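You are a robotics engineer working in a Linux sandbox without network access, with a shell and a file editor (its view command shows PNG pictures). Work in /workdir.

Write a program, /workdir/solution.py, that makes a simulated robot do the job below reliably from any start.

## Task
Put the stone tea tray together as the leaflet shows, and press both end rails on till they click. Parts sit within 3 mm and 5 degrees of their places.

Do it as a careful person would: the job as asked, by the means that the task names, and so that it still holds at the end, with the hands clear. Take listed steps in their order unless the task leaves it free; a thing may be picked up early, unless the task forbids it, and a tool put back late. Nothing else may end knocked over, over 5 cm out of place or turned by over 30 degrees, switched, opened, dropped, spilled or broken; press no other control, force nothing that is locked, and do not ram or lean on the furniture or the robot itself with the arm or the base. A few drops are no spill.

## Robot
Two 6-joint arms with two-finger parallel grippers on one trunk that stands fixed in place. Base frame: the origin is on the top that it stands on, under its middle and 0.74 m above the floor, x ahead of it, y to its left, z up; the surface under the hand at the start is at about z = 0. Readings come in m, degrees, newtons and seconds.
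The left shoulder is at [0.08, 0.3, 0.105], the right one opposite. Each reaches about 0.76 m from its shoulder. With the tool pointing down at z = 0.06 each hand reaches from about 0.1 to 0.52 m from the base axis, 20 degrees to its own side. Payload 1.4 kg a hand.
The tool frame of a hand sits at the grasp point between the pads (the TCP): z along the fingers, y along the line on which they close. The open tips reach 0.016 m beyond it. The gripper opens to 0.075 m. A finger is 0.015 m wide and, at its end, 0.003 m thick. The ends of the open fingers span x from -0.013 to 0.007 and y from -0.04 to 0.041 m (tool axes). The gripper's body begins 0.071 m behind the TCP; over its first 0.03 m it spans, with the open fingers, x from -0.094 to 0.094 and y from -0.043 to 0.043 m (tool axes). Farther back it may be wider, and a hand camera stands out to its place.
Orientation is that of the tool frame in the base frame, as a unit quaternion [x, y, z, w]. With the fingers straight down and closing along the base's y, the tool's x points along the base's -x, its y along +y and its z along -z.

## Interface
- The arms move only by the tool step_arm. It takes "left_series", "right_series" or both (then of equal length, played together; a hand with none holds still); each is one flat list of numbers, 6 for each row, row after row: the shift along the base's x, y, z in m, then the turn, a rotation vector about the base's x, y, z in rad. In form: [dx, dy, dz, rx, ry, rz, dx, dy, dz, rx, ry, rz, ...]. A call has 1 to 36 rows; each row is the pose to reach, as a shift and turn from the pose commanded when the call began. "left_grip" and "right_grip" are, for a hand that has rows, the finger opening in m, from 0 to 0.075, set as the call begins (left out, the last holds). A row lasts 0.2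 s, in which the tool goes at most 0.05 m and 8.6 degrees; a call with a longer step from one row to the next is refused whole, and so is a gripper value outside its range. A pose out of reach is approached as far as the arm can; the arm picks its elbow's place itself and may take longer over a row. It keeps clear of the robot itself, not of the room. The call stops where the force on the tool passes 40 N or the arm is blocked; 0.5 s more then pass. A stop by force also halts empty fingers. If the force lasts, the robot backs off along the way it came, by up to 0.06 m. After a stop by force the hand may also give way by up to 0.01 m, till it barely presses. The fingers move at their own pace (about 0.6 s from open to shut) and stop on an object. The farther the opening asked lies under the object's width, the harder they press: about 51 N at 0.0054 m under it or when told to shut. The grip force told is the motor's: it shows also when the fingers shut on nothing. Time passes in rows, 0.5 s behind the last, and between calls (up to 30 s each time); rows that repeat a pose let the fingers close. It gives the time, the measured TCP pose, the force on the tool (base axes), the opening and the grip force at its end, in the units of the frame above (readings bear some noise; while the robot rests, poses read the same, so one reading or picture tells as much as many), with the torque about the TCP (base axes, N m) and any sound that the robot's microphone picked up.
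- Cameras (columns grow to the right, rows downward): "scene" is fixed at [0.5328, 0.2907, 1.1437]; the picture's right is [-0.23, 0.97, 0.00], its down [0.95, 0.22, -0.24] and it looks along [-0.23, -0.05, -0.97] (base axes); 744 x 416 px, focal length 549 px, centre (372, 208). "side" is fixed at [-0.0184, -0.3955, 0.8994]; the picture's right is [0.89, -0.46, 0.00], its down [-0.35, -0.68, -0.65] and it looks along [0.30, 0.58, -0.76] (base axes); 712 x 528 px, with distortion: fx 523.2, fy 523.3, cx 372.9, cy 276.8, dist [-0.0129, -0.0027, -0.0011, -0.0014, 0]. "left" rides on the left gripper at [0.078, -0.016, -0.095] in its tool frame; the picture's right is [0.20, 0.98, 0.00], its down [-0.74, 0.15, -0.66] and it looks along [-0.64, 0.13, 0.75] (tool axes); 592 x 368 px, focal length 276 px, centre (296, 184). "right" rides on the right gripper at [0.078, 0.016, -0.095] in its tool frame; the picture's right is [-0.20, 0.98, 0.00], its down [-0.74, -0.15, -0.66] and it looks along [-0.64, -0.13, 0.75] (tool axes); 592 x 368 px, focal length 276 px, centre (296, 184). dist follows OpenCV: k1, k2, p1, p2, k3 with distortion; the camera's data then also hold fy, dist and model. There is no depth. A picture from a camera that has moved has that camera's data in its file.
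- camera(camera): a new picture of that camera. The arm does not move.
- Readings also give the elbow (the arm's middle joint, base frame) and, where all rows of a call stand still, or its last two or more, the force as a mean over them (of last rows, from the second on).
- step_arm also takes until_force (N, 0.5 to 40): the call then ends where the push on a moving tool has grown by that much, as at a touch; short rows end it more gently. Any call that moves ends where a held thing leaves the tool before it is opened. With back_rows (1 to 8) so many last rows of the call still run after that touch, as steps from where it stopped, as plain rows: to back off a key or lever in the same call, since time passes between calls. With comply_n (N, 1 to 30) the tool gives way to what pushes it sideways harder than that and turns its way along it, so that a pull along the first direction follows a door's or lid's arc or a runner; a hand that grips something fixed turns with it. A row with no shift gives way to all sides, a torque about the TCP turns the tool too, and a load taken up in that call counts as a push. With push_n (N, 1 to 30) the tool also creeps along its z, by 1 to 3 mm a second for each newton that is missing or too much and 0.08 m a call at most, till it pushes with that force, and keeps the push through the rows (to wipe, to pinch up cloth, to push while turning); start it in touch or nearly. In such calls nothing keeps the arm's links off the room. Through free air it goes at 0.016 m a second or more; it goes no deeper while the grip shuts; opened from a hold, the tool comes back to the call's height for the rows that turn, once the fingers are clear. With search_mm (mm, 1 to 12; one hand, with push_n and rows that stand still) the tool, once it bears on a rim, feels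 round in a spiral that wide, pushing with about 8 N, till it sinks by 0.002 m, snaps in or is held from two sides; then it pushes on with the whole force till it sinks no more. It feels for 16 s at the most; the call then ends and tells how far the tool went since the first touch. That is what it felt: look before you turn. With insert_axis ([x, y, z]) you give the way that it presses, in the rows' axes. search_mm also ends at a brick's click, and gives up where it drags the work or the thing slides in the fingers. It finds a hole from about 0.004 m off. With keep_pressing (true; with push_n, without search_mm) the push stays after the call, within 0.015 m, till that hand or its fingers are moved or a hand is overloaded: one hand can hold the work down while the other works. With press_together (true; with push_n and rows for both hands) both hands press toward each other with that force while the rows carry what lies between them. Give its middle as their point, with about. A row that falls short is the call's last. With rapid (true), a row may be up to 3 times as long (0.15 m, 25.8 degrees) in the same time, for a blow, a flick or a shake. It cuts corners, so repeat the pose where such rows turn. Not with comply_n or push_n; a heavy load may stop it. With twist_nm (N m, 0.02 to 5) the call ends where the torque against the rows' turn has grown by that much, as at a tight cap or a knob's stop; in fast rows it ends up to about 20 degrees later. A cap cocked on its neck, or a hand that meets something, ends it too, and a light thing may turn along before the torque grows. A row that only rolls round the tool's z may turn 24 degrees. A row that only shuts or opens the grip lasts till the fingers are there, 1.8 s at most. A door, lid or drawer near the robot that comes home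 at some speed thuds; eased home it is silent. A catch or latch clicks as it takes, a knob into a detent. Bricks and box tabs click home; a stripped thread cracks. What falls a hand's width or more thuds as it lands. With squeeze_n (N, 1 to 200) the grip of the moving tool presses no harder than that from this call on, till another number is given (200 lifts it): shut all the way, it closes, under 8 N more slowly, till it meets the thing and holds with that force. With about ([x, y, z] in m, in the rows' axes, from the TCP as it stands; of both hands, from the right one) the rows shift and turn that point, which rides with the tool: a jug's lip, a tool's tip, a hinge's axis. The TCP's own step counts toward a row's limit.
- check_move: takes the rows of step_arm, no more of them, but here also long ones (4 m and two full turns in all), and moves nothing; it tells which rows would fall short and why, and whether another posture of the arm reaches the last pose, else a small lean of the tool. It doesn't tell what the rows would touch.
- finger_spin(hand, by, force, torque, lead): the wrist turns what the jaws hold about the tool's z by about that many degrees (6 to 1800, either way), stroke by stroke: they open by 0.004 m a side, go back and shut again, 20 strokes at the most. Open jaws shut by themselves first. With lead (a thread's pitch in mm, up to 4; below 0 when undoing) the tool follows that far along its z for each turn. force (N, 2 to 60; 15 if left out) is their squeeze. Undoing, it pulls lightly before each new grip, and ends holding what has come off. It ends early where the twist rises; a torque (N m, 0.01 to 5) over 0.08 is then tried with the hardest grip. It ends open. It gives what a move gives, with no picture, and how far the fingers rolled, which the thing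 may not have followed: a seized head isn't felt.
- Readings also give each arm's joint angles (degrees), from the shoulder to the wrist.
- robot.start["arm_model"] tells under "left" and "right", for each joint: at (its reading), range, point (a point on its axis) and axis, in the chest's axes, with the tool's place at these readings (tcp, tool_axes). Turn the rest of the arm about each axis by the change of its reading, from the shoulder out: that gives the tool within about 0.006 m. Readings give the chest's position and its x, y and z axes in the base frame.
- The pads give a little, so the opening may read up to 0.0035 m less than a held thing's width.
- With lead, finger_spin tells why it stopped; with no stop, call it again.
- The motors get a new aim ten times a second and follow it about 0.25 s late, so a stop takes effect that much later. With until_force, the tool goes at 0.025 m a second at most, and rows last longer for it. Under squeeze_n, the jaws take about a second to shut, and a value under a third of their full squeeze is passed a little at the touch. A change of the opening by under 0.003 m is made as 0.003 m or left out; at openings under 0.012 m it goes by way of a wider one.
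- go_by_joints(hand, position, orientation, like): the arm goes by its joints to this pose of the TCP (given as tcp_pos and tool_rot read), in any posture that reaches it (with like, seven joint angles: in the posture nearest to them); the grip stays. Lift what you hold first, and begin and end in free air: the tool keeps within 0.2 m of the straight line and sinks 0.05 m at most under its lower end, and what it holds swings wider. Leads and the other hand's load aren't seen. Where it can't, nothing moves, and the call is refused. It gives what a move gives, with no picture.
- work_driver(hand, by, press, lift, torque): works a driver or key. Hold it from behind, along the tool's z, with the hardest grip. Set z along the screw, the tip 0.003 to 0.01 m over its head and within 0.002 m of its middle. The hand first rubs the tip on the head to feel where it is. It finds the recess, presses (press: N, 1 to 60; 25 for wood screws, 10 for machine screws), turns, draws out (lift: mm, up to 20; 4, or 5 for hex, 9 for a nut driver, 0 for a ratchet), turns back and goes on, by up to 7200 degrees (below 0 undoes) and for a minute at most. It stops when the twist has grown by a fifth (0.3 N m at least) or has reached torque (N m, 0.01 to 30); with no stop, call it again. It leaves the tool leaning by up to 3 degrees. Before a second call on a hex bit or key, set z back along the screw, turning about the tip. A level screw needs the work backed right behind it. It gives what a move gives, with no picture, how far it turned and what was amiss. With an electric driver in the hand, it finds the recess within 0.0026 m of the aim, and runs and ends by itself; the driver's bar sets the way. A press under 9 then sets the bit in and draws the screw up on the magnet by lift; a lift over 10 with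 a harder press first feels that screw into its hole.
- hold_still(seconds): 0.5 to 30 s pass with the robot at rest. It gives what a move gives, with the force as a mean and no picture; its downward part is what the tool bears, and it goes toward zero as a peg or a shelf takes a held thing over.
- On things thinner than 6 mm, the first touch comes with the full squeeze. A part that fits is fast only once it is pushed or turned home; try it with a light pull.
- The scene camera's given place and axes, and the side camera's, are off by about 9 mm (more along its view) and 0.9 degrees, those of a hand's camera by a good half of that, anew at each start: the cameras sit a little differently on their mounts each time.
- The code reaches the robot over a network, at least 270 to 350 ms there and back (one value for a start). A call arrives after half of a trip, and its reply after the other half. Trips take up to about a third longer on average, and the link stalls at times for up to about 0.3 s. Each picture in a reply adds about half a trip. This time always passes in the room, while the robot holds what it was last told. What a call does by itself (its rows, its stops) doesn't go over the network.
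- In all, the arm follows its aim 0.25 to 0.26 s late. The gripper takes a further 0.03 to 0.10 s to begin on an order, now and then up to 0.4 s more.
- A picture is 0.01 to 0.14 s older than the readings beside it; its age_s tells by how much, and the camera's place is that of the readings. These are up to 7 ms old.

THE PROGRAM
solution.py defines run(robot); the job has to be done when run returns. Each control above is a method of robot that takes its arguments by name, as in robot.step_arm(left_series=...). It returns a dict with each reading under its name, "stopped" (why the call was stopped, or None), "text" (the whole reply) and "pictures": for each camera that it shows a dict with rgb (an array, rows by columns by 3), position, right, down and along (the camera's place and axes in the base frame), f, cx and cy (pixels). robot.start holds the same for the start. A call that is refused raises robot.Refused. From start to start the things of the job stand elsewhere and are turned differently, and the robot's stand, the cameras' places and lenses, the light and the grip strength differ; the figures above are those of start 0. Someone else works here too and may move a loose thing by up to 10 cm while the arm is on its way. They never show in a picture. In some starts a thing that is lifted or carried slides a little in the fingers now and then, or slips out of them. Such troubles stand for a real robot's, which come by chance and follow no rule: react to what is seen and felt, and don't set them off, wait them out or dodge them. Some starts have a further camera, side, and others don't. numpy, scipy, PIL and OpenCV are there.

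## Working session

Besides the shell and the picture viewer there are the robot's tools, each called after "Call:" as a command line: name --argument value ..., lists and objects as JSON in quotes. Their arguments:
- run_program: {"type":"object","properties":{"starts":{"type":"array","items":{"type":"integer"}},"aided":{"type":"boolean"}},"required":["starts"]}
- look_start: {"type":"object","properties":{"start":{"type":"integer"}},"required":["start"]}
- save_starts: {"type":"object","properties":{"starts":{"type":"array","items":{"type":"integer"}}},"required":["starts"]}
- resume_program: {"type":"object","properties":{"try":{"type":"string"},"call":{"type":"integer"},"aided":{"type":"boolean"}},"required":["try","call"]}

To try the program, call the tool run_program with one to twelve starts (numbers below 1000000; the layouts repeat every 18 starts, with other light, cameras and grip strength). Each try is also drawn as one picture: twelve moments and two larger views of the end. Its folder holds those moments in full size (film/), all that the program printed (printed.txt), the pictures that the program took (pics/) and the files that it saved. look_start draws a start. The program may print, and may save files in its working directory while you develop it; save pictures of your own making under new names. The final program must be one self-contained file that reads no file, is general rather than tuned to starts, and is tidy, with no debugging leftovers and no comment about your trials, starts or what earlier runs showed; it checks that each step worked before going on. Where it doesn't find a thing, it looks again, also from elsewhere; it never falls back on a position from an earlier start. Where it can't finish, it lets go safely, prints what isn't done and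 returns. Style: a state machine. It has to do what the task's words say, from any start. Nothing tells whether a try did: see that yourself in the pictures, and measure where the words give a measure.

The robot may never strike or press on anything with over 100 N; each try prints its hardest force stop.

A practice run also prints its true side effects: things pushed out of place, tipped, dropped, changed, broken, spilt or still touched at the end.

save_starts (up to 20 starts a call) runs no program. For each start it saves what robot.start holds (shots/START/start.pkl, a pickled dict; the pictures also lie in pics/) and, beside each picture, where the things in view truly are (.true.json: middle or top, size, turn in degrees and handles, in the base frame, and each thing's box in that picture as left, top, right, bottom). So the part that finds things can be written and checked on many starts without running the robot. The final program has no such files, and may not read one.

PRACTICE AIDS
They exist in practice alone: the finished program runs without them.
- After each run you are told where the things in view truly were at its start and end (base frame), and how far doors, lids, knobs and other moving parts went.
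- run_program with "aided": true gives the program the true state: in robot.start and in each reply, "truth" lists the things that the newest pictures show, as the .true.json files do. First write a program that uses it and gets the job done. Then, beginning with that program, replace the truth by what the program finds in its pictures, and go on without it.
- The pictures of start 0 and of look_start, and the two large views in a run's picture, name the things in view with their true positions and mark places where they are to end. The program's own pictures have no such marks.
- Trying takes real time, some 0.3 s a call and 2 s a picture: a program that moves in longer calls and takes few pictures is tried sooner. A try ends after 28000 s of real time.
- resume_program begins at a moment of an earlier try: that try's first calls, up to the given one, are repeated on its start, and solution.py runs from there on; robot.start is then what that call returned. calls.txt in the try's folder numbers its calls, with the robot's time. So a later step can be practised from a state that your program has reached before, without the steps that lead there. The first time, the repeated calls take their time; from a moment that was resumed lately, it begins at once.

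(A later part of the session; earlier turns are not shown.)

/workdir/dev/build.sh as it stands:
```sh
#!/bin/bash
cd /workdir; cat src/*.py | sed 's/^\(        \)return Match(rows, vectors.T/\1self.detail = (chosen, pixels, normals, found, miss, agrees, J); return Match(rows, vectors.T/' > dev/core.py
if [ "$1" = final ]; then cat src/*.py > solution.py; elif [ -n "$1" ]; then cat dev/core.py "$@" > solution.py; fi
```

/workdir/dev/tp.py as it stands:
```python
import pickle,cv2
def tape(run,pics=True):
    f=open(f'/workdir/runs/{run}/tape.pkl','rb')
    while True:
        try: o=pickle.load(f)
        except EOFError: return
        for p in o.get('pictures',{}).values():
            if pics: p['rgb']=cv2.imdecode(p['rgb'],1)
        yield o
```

Call:
run_program --starts '[7,5]' --aided true

```text
start 7: the program ran to its end; ended at 1530 s after 584 calls; force stops 0; side effects: none; picture: runs/045_start7/film.png
truly, at the start (base frame, m): stone tea tray middle [0.367, 0.24, 0.027], turned -97.0 degrees; drip pan middle [0.319, 0.491, 0.01], turned 1.0 degrees; notched bearer middle [0.37, 0.616, 0.01], turned 92.0 degrees; notched bearer middle [0.41, 0.73, 0.01], turned 34.0 degrees; pale slat middle [0.332, -0.002, 0.007], turned 5.0 degrees; dark slat middle [0.459, -0.121, 0.007], turned -178.0 degrees; pale slat middle [0.272, 0.053, 0.007], turned 7.0 degrees; pale slat middle [0.38, -0.214, 0.007], turned 3.0 degrees; pale slat middle [0.345, -0.063, 0.007], turned -3.0 degrees; dark slat middle [0.37, -0.286, 0.007], turned 175.0 degrees; pale slat middle [0.318, -0.169, 0.007], turned -2.0 degrees; end rail middle [0.141, 0.375, 0.015], turned -3.0 degrees; end rail middle [0.117, 0.112, 0.015], turned 0.0 degrees; rail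 block middle [0.141, 0.375, 0.007], turned -93.0 degrees; yellow tea caddy middle [0.32, -0.62, 0.017], turned -90.0 degrees; green tea caddy middle [0.22, -0.62, 0.017], turned -90.0 degrees
truly, at the end (base frame, m): stone tea tray middle [0.367, 0.24, 0.027], turned -97.0 degrees; drip pan middle [0.366, 0.241, 0.018], turned -97.0 degrees; notched bearer middle [0.375, 0.31, 0.04], turned 83.0 degrees; notched bearer middle [0.358, 0.171, 0.04], turned 83.0 degrees; pale slat middle [0.391, 0.238, 0.048], turned -97.0 degrees; dark slat middle [0.416, 0.235, 0.048], turned -97.0 degrees; pale slat middle [0.441, 0.232, 0.048], turned -97.0 degrees; pale slat middle [0.292, 0.25, 0.048], turned 83.0 degrees; pale slat middle [0.367, 0.241, 0.048], turned -97.0 degrees; dark slat middle [0.317, 0.247, 0.048], turned -97.0 degrees; pale slat middle [0.342, 0.244, 0.048], turned 83.0 degrees; end rail middle [0.141, 0.375, 0.015], turned -3.0 degrees; end rail middle [0.117, 0.112, 0.015], turned 0.0 degrees; rail block middle [0.141, 0.375, 0.007], turned -93.0 degrees; tea tray leaflet middle [0.604, 0.299, 0.133], turned -92.0 degrees; rail block middle [0.117, 0.112, 0.007], turned -90.0 degrees
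Setback: the pale slat stays 9 mm above its seat.
Setback: the pale slat is not seen in its seat.
Setback: the pale slat is not seen in its seat.
Setback: the left arm can't reach there.
Setback: the left arm can't reach there.
Setback: the pale slat is not seen in its seat.
Setback: the dark slat is not seen in its seat.
Setback: the dark slat stays 9 mm above its seat.
Setback: the dark slat is not seen in its seat.

start 5: the program ran to its end; ended at 1613 s after 607 calls; force stops 0; side effects: none; picture: runs/045_start5/film.png
truly, at the start (base frame, m): stone tea tray middle [0.387, 0.176, 0.027], turned -90.0 degrees; drip pan middle [0.398, 0.428, 0.01], turned 0.0 degrees; notched bearer middle [0.469, 0.573, 0.01], turned -99.0 degrees; notched bearer middle [0.244, 0.636, 0.01], turned 148.0 degrees; pale slat middle [0.39, -0.051, 0.007], turned 5.0 degrees; dark slat middle [0.452, -0.356, 0.007], turned 156.0 degrees; pale slat middle [0.365, 0.012, 0.007], turned -2.0 degrees; pale slat middle [0.364, -0.274, 0.007], turned -1.0 degrees; pale slat middle [0.356, -0.13, 0.007], turned 6.0 degrees; dark slat middle [0.37, -0.177, 0.007], turned 0.0 degrees; pale slat middle [0.495, -0.218, 0.007], turned -174.0 degrees; end rail middle [0.206, 0.297, 0.015], turned 24.0 degrees; end rail middle [0.154, 0.055, 0.015], turned 0.0 degrees; rail block middle [0.206, 0.297, 0.007], turned -66.0 degrees; tea tray leaflet middle [0.64, 0.297, 0.133], turned -88.0 degrees; rail block middle [0.154, 0.055, 0.007], turned -90.0 degrees
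truly, at the end (base frame, m): stone tea tray middle [0.387, 0.176, 0.027], turned -90.0 degrees; drip pan middle [0.386, 0.175, 0.018], turned -90.0 degrees; notched bearer middle [0.386, 0.105, 0.04], turned -90.0 degrees; notched bearer middle [0.387, 0.245, 0.04], turned 90.0 degrees; pale slat middle [0.412, 0.176, 0.048], turned -90.0 degrees; dark slat middle [0.336, 0.177, 0.048], turned -90.0 degrees; pale slat middle [0.461, 0.175, 0.048], turned -90.0 degrees; pale slat middle [0.361, 0.176, 0.048], turned 89.0 degrees; pale slat middle [0.387, 0.176, 0.048], turned 90.0 degrees; dark slat middle [0.437, 0.175, 0.048], turned 90.0 degrees; pale slat middle [0.311, 0.175, 0.048], turned -90.0 degrees; end rail middle [0.206, 0.297, 0.015], turned 24.0 degrees; end rail middle [0.154, 0.055, 0.015], turned 0.0 degrees; rail block middle [0.206, 0.297, 0.007], turned -66.0 degrees; rail block middle [0.154, 0.055, 0.007], turned -90.0 degrees; tea tray leaflet middle [0.64, 0.297, 0.133], turned -88.0 degrees
Setback: the pale slat is not seen in its seat.
Setback: the left arm can't reach there.
Setback: the pale slat stays 8 mm above its seat.
Setback: the pale slat is not seen in its seat.
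Setback: the pale slat is not seen in its seat.
Setback: the pale slat is not seen in its seat.
Setback: the dark slat is not seen in its seat.
Setback: the fingers read 0 mm, so they don't hold the dark slat.
```

```bash
cd /workdir && for r in 045_start7 045_start5; do grep -B7 "can't reach\|read 0 mm" runs/$r/log.txt | cut -c1-200; done; grep -h "can't reach\|no clear way" runs/03[368]*/log.txt runs/042*/log.txt | wc -l;  grep -h -B3 "falls_short" runs/045*/log.txt | grep -c "end view"; grep -h "falls_short" runs/045*/log.txt | cut -d' ' -f3- | sort | uniq -c
```

```text
265 680 CHOOSE
265 680 EXAMINE
268 694     pale slat OK q0.88/0.9/105 [-0.1 -1.5  0.1  0.   0.   0.2] true-est [-4.6  4.7 -0.  -0.2]
268 694 PLAN_MOVE
268 694 FAKE shift -0.028 numb True
268 694 APPROACH
268 694    plan pale slat left cost 1.0  lean 0 off 0 roll 0 at [369. -59.   0.]
268 694 SETBACK the left arm can't reach there
--
300 783 CHOOSE
300 783 EXAMINE
303 795     pale slat OK q0.90/1.0/105 [-0.4  1.3  0.7  0.  -0.2  0.3] true-est [ 4.8 -4.  -0.1 -0.8]
303 795 PLAN_MOVE
303 795 FAKE shift 0.028 numb True
303 795 APPROACH
303 795    plan pale slat left cost 2.3  lean 10 off 3 roll 0 at [ 341. -166.    0.]
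305 806 SETBACK the left arm can't reach there
186 473 CHOOSE
186 473 EXAMINE
189 486     pale slat OK q0.96/1.0/94 [ 0.6 -0.6  0.1 -0.  -0.   0.6] true-est [-3.9 -2.8 -0.  -0.6]
189 486 PLAN_MOVE
189 486 FAKE shift 0.04 numb True
189 486 APPROACH
189 486    plan pale slat left cost 1.7  lean 8 off 2 roll 0 at [433. -44.   0.]
189 486 SETBACK the left arm can't reach there
--
560 1470     dark slat OK q0.98/1.0/98 [-2.1  0.8 -0.   0.   0.   0.2] true-est [ 3.3 -2.   0.  -0.9]
560 1470 PLAN_MOVE
560 1470 FAKE shift -0.04 numb True
560 1470 APPROACH
560 1470    plan dark slat left cost 0.2  lean 0 off 0 roll 0 at [228.  39.   0.]
563 1479       glide [  0.7  -1.2 -21.2] miss [-0.   0.9 -0.9] dq [ 0.   1.8  2.7 -4.5 -0.   0.4] err [ 0.07  0.1   0.12 -0.01  0.03  0.04]
564 1479 GRASP
565 1481 SETBACK the fingers read 0 mm, so they don't hold the dark slat
6
34
     14    falls_short False
      8    falls_short True
```

```bash
cd /workdir && cat src/f_plan.py
```

```text
# ---------------------------------------------------------------- planning

Plan = namedtuple("Plan", "cost arm hold pick target")
LEAFLET_LEAN = 36
FIXTURES = np.array([[(-1, -1, -1), (1, 1, -0.002)], [(0, 0, 0), (0, 0, 1.2)],
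                     [(0.06, 0.3, 0), (0.06, 0.3, 0.11)], [(0.06, -0.3, 0), (0.06, -0.3, 0.11)]])
FIXTURE_RADII = (0, 0.04, 0.054, 0.054)
GRIPPER_BODY = np.array([*itertools.product((-90, -55, -20, 15), (-45, 0, 45), (-66, -100)),
                         *itertools.product((-80, -10), (-35, 35), (-140, -180)),
                         *itertools.product((70, 106), (-36, 0, 36), (-89, -125))]) * MM
FINGER_LEVELS = ((16, 3.1, -8), (6, 4.3, -13), (-12, 7.5, -29), (-24, 12.6, -40), (-35, 17.2, -50), (-56, 27, -70))
FINGER_SKIN = np.array([(x, y, z) for z, y, back in FINGER_LEVELS for x in np.linspace(back, 6, 4)]) * MM
OPEN_HAND = np.sort([[(back, s * 37.5, z), (6, s * (37.5 + y), front)]
                     for (front, _, _), (z, y, back) in zip(FINGER_LEVELS, FINGER_LEVELS[1:]) for s in SIGNS]
                    + [[PALM.min(0), PALM.max(0)]], axis=1) * MM
LEANS = (0, 8, -10, 16, -20, 24, -30, 32)
EASY_LEAN, HARD_LEAN = 10, 20
LINK_RADIUS = 0.045
CRUISE = 0.12
MEETING = shift(0.28, 0, 0.18)
RETREAT = shift(z=-0.05)
ROOM = 2.5
EASY = 4.0
PEG = 11 * MM
MARGIN = 11 * MM


def skin(shape):
    """Points along the edges of a shape's outer box."""
    counts = np.ceil((shape.high - shape.low) / 0.02).astype(int) + 1
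    points = np.array(list(itertools.product(*map(np.linspace, shape.low, shape.high, counts))))
    return points[((points == shape.low) | (points == shape.high)).sum(1) >= 2]


def hand_points(gap):
    fingers = FINGER_SKIN + (0, gap / 2, 0)
    return np.vstack([fingers, fingers * (1, -1, 1), GRIPPER_BODY])


def fingers_down(yaw, lean):
    """The tool in a frame at its fingertips."""
    return turn("z", yaw) @ turn("y", -lean) @ DOWN @ shift(z=-FINGERTIP)


def hold_pose(kind, offset, end, lean):
    """The tool in the frame of a part that it holds, offset towards the end that its camera is over."""
    height = kind.grip.depth + 7 * MM * abs(np.sin(lean * DEG))
    return turn("z", end) @ shift(-offset, 0, height) @ fingers_down(0, lean)


def holds(kind, offsets, leans=LEANS):
    """The ways to hold a part, as (cost, tool pose in its frame)."""
    for offset, end, lean in itertools.product(offsets, (0, 180), leans):
        yield (lean / (10 if lean > 0 else 16)) ** 2 + offsets.index(offset), hold_pose(kind, offset, end, lean)


def rolls(grip):
    """The ways to tip the hand over a part's long axis, so little that the closing fingers set
    the part straight, as (cost, change of the hold)."""
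    for roll in (0, 6, -6, 12, -12):
        rise = (grip.width / 2 + 8 * MM) * abs(np.sin(roll * DEG))
        if rise < 3.2 * MM:
            yield abs(roll) / 3, shift(z=grip.depth + rise) @ turn("x", roll) @ shift(z=-grip.depth)


def reach(arm, T):
    """Joint readings for a tool pose, if it is well within the arm's range."""
    q, outward = arm.tool.readings_for(T), (T - arm.base)[:2, 3]
    farther = solve_joints(arm.base, shift(*outward * 8 * MM / np.linalg.norm(outward)) @ T)
    return q if joint_room(q) > ROOM and joint_room(farther) > 0 else None


def lean_needed(arm, tray, places):
    """How far the hand has to lean for the most awkward of these places in a tray."""
    def serves(kind, seat, lean):
        poses = [shift(z=height) @ tray @ seat for height in (0, kind.fit.entry + 0.01)]
        return any(all(reach(arm, T @ hold) is not None for T in poses)
                   for _, hold in holds(kind, kind.grip.offsets, [lean]))
    return max(next((abs(lean) for lean in LEANS if serves(*place, lean)), 90) for place in places)


def raised(arm, T, height, radius=1.0):
    """Joint angles above a tool pose, drawn in to a radius and leaning as much as they must."""
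    outward = T[:2, 3] - arm.base[:2, 3]
    bearing = turn("z", np.arctan2(outward[1], outward[0]) / DEG)
    centre = arm.base[:2, 3] + outward * np.clip(radius / np.linalg.norm(outward), 0, 1)
    for lean in range(0, 46, 3):
        tilt = bearing @ turn("y", -lean) @ bearing.T
        q = arm.tool.readings_for(shift(*centre, max(height, T[2, 3])) @ tilt @ pose(rotation=T[:3, :3]))
        if q is not None and q[3] < JOINT_MAX[3] - ROOM and q[3] > JOINT_MIN[3] + ROOM:
            return q.clip(JOINT_MIN + ROOM, JOINT_MAX - ROOM)
    return None


def lifted(arm, height):
    """Joint angles with the tool at a height above where it is, as straight above it as can be."""
    q, swing = raised(arm, arm.tool.world, height), max(0, height - arm.tool.world[2, 3]) / 0.4 / DEG
    return arm.tool.q - (0, swing, 0, 0, 0, 0) if q is None else q


class Planner:
    """Finds grasps, viewpoints and routes among things, each a pose and its kind."""

    def __init__(self, things):
        self.things = things
        obstacles = [(np.eye(4), FIXTURES), *((T, kind.shape.boxes) for T, kind in things)]
        self.into = np.array([inverse(T) for T, boxes in obstacles for _ in boxes])
        self.boxes = np.concatenate([boxes for _, boxes in obstacles])
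        self.radii = np.pad(FIXTURE_RADII, (0, len(self.boxes) - len(FIXTURES)))[:, None]

    def distance(self, points, first=0):
        local = points @ self.into[first:, :3, :3].transpose(0, 2, 1) + self.into[first:, None, :3, 3]
        outside = np.maximum(self.boxes[first:, :1] - local, local - self.boxes[first:, 1:]).clip(0)
        return (np.sqrt(np.square(outside).sum(-1)) - self.radii[first:]).min(0)

    def clearance(self, arm, path, points):
        """Least distance of the forearm and of points that ride with the tool from all obstacles."""
        frames = np.array([links(arm.tool.base.local, q + arm.tool.errors[0]) for q in path])
        carried = points @ frames[:, 6, :3, :3].transpose(0, 2, 1) + frames[:, None, 6, :3, 3]
        forearm = np.linspace(frames[:, 2, :3, 3], frames[:, 3, :3, 3], 5).reshape(-1, 3)
        return min(self.distance(carried.reshape(-1, 3)).min(), self.distance(forearm).min() - LINK_RADIUS)

    def route(self, arm, goal, gap, load):
        """Corners of a clear way to the goal: straight if it is near, else over the top."""
        points, start = np.vstack([hand_points(gap), *load]), arm.tool.q
        here, there = arm.tool.world, arm.tool.at(goal)
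        options = [[start, goal]] if stride(arm.base, start, goal, 0.15) < 1 else []
        for height, radius in ((CRUISE, 1), (CRUISE + 0.02, 0.36), (0.17, 0.3), (0.2, 0.24), (0.25, 0.3)):
            options.append([lifted(arm, CRUISE), raised(arm, here, height, radius),
                            raised(arm, there, height, radius), raised(arm, there, CRUISE)])
        best, widest = None, 1 * MM
        for corners in options:
            if all(q is not None for q in corners):
                margin = self.clearance(arm, densify(corners, 4), points)
                if margin > max(3 * MM, min(0.022, self.clearance(arm, [corners[0], corners[-1]], points) - 2 * MM)):
                    return [*corners, goal]
                if margin > widest:
                    best, widest = [*corners, goal], margin
        if best is None:
            raise Setback(f"the {arm.hand} arm has no clear way")
        return best

    def strain(self, arm, T, gap, rise):
        """What it costs to work at a tool pose and to rise from it; infinite if it can't be done."""
        q, above = reach(arm, T), reach(arm, shift(z=rise) @ T)
        if q is None or above is None or raised(arm, T, CRUISE) is None:
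            return np.inf
        tips = self.distance(apply(T, hand_points(gap)[:2 * len(FINGER_SKIN)])).min()
        body = self.clearance(arm, [q], GRIPPER_BODY)
        if tips < 0.5 * MM or body < 6 * MM or not arm.clears_itself(q):
            return np.inf
        return (max(0, 1 - tips / (5 * MM)) + 3 * max(0, 1 - body / 0.02)
                + max(0, 1 - min(joint_room(q), joint_room(above)) / 8) + (q[5] / 150) ** 2)

    def picks(self, arm, kind, source, offsets=None):
        """The ways to take a part where it lies, as (cost, hold, tool pose in the part's frame)."""
        found = []
        for cost, hold in holds(kind, offsets or kind.grip.offsets):
            for extra, roll in rolls(kind.grip):
                total = cost + extra + self.strain(arm, source @ roll @ hold, kind.grip.width + MARGIN, 0.025)
                if total < np.inf:
                    found.append((total, hold, roll @ hold))
                    break
        return sorted(found, key=lambda entry: entry[0])

    def transfer(self, arm, kind, picks, target, rise, care=0):
        """The cheapest of some picks that also sets the part down at a target, either way round;
        `care` weighs how much a leaning hand hinders that."""
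        best = Plan(np.inf, arm, None, None, None)
        for cost, hold, pick in picks:
            for turned in (target, target @ turn("z", 180)):
                if cost < best.cost:
                    total = cost + care * 66 * (1 + hold[2, 2]) + self.strain(arm, turned @ hold, kind.grip.width, rise)
                    best = Plan(total, arm, hold, pick, turned) if total < best.cost else best
        return best

    def relay(self, offers, kind, taker, seat, rise):
        """A move to a free spot on the table, from which another arm or a better grasp does the rest;
        `offers` holds the picks of each arm, and the seat is None if it is of no account yet."""
        edges, best = skin(kind.shape), Plan(np.inf, None, None, None, None)
        ways = [(cost, hold, hold) for cost, hold in holds(kind, kind.grip.offsets)]
        limit = EASY if seat is None else max(EASY, self.transfer(taker, kind, ways, seat, rise).cost + 2)
        grid = itertools.product(np.arange(0.14, 0.53, 0.025), np.arange(-0.55, 0.56, 0.025), range(0, 180, 15))
        spots = np.array([shift(x, y, min(kind.rest, PEG)) @ turn("z", angle) for x, y, angle in grid])
        for arm, picks in offers.items():
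            far = np.array([np.linalg.norm(spots[:, :2, 3] - a.base[:2, 3], axis=1) for a in (arm, taker)])
            order, tries = np.argsort(np.abs(far - 0.3).max(0)), 60
            for spot in spots[order]:
                if not picks or not tries or limit == np.inf or best.cost < picks[0][0] + limit - EASY + 1:
                    break
                if self.distance(apply(spot, edges), 1).min() > 0.02:
                    tries -= 1
                    first = self.transfer(arm, kind, picks[:6], spot, 0.03)
                    if first.cost < best.cost:
                        again = self.picks(taker, kind, spot)
                        rest = self.transfer(taker, kind, again, spot if seat is None else seat, rise).cost
                        if rest < limit and first.cost + rest < best.cost:
                            best = first._replace(cost=first.cost + rest)
        return best

    def meeting(self, giver, taker, lying, hold, kind, seat):
        """The taker's plan for a fallen part that the giver holds out, top first; its target is the
        pose of the upright part. A grasp that also does for the seat is preferred."""
        takes = [(cost + min(6, self.transfer(taker, kind, [(0, take, take)], seat, kind.fit.entry).cost), take)
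                 for cost, take in holds(kind, kind.grip.offsets, LEANS[:3])]
        best, offer = Plan(np.inf, taker, None, None, None), inverse(lying.upright) @ hold
        for swing, roll, end in itertools.product((0, 25, -25), (45, 65, 90), (0, 180)):
            T = MEETING @ turn("z", swing) @ turn("x", -roll * SIDE[taker.hand]) @ turn("z", end)
            if reach(giver, T @ offer @ RETREAT) is None:
                continue
            first = self.strain(giver, T @ offer, lying.grip.width, 0)
            beside = Planner([*self.things, (T @ offer, HAND)])
            for cost, take in takes:
                if first + cost < best.cost and reach(taker, T @ shift(z=0.06) @ take) is not None:
                    total = first + cost + beside.strain(taker, T @ take, kind.grip.width + MARGIN, 0)
                    best = Plan(total, taker, take, take, T) if total < best.cost else best
        return best

    def fingertips_on(self, arm, spot):
        """How shut fingers press on a spot with little load on the wrist, as (cost, tool pose in its frame)."""
        def cost(tool):
            q = reach(arm, spot @ tool)
            if q is None:
                return np.inf
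            lead = 30 * bracing(links(arm.base, q))
            return (self.strain(arm, spot @ tool, 0, 0.03) + np.abs(lead[3:]).sum() / 4 + 20 * (1 + tool[2, 2])
                    + max(0, -joint_room(q + lead)))
        tools = [fingers_down(yaw, lean) for lean in (0, 8, -8, 16, -16, 24, -24, 32) for yaw in range(0, 360, 15)]
        return min(((cost(tool), tool) for tool in tools), key=lambda entry: entry[0])

    def tray_shift(self, arm, tray, places, moved):
        """The shortest free move of the tray that makes its places easiest to reach; None if none helps.
        Together with what it has `moved` already, it stays near its place unless a seat is hard to reach."""
        inward = (arm.base - tray)[:3, 3] * (1, 1, 0) * np.sign(apart(arm.base, tray) - 0.3)
        best, move = lean_needed(arm, tray, places), None
        for length, angle in itertools.product((0.022, 0.032, 0.042), (0, 20, -20, 45, -45)):
            step = apply(turn("z", angle), inward) / np.linalg.norm(inward)
            room = self.distance(apply(pose(step * length + 0.013 * UP) @ tray, skin(TRAY.shape)), 1).min()
            if room > 9 * MM and (np.linalg.norm(moved + step * length) < 0.046 or best > HARD_LEAN):
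                lean = max(EASY_LEAN, lean_needed(arm, pose(step * (length - 5 * MM)) @ tray, places))
                lean -= length * np.cos(angle * DEG) * (lean > EASY_LEAN)
                if lean < best:
                    best, move = lean, step * length
        return move

    def tray_handle(self, arm, tray, move):
        """The plan to shift the tray by one of its walls: in line with its middle, and with room
        for the wrist to brace itself."""
        best = Plan(np.inf, arm, None, None, None)
        for wall in WALLS:
            for cost, hold, pick in self.picks(arm, WALL, tray @ wall):
                q = reach(arm, pose(move) @ tray @ wall @ pick)
                if q is not None and np.allclose(hold, pick):
                    lever = np.cross((tray @ wall @ pick - tray)[:3, 3], move)[2] / np.linalg.norm(move)
                    cost += abs(lever) / 0.03 + max(0, q[3] - 62) / 3
                    best = Plan(cost, arm, wall, pick, pose(move)) if cost < best.cost else best
        return best

    def slide(self, arms, kind, source):
        """The plan for the shortest free push on one end of a part, after which a hand can take it."""
        body = apply(source, skin(kind.shape) * (1, 1, 0.3) + 0.6 * kind.shape.high[2] * UP)
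        beside = Planner([*self.things, (source, kind)])
        for length, end in itertools.product((0.03, 0.05, 0.08, 0.12), SIGNS):
            way = -end * level(source)[:3, 0]
            gaps = np.array([self.distance(body + far * way, 1) for far in np.linspace(0, length + 0.01, 10)])
            touching = (gaps[..., None] < (1 * MM, 6 * MM)).sum(1)
            if (touching > touching[0] + (0, 1)).any():
                continue
            if not any(self.picks(arm, kind, pose(length * way) @ source, kind.grip.offsets + kind.grip.spare)
                       for arm in arms):
                continue
            behind = source @ shift(end * (kind.shape.high[0] + 0.02), 0, 5 * MM)
            move = pose((length + 0.016) * way)
            for lean, yaw, arm in itertools.product(LEANS, (0, 180, 90, 270), arms):
                T = level(behind, behind[2, 3]) @ fingers_down(yaw, lean)
                if beside.strain(arm, T, 0, 0.03) + self.strain(arm, move @ T, 0, 0.03) < np.inf:
                    return Plan(length, arm, None, inverse(source) @ T, move)
        return None

    def viewpoints(self, arm, shape, T, margin):
        """Joint angles from which the hand camera shows a shape, as (worth, angles, eye), best first."""
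        points, found = apply(T, skin(shape)), []
        top, mount = apply(T, (0, 0, shape.high[2])), arm.camera.local
        backs, heights, leans = (-0.05, 0, 0.04, 0.08, 0.15, 0.24, 0.33), (0.08, 0.12, 0.17), (-30, -15, 0, 15)
        for yaw, back, height, lean in itertools.product(range(0, 360, 30), backs, heights, leans):
            tool = pose(top) @ turn("z", heading(T) + yaw) @ shift(-back, 0, height) @ turn("y", -lean) @ DOWN
            q = solve_joints(arm.tool.base.local, tool)
            if joint_room(q) > 8:
                seen, eye = apply(inverse(tool @ mount), points), (tool @ mount)[:3, 3]
                inside = (np.abs(seen[:, :2]) < seen[:, 2:] * (1, 0.62)).all(1)
                inside &= ~blocked(mount[:3, 3], apply(mount, seen), OPEN_HAND, 0)
                sharpness = ((eye - top)[2] / np.square(seen).sum(1)).mean() ** 0.5
                found.append((inside.mean() ** 2 * sharpness, q - arm.tool.errors[0], eye))
        found.sort(key=lambda entry: -entry[0])
        clear = (view for view in found
                 if view[0] > 0.2 and self.clearance(arm, [view[1]], hand_points(Arm.WIDE_OPEN)) > margin)
        return list(itertools.islice(clear, 60))
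```

```bash
cd /workdir && cp -r src /tmp/src_046 && dev/build.sh dev/dbg.py && cat dev/res.py | head -40
```

```text
"""res.py RUNPREFIX: one line per try, from the last truth in its tape and its log"""
import sys,glob,re; sys.path.insert(0,'/workdir/dev')
import numpy as np
from tp import tape
for d in sorted(glob.glob(f'/workdir/runs/{sys.argv[1]}_*'),key=lambda d:int(d.split('start')[-1])):
    log=open(d+'/log.txt').read().splitlines()
    sb=[l.split(' ',3)[0]+':'+l.split('SETBACK')[1].strip()[:58] for l in log if 'SETBACK' in l]
    print(d.split('/')[-1],log[-1][:30],'relays',sum('SET_ASIDE' in l for l in log),'TRACEBACK' if any('Traceback' in l for l in log) else '')
    for s in sb: print('      ',s)
```

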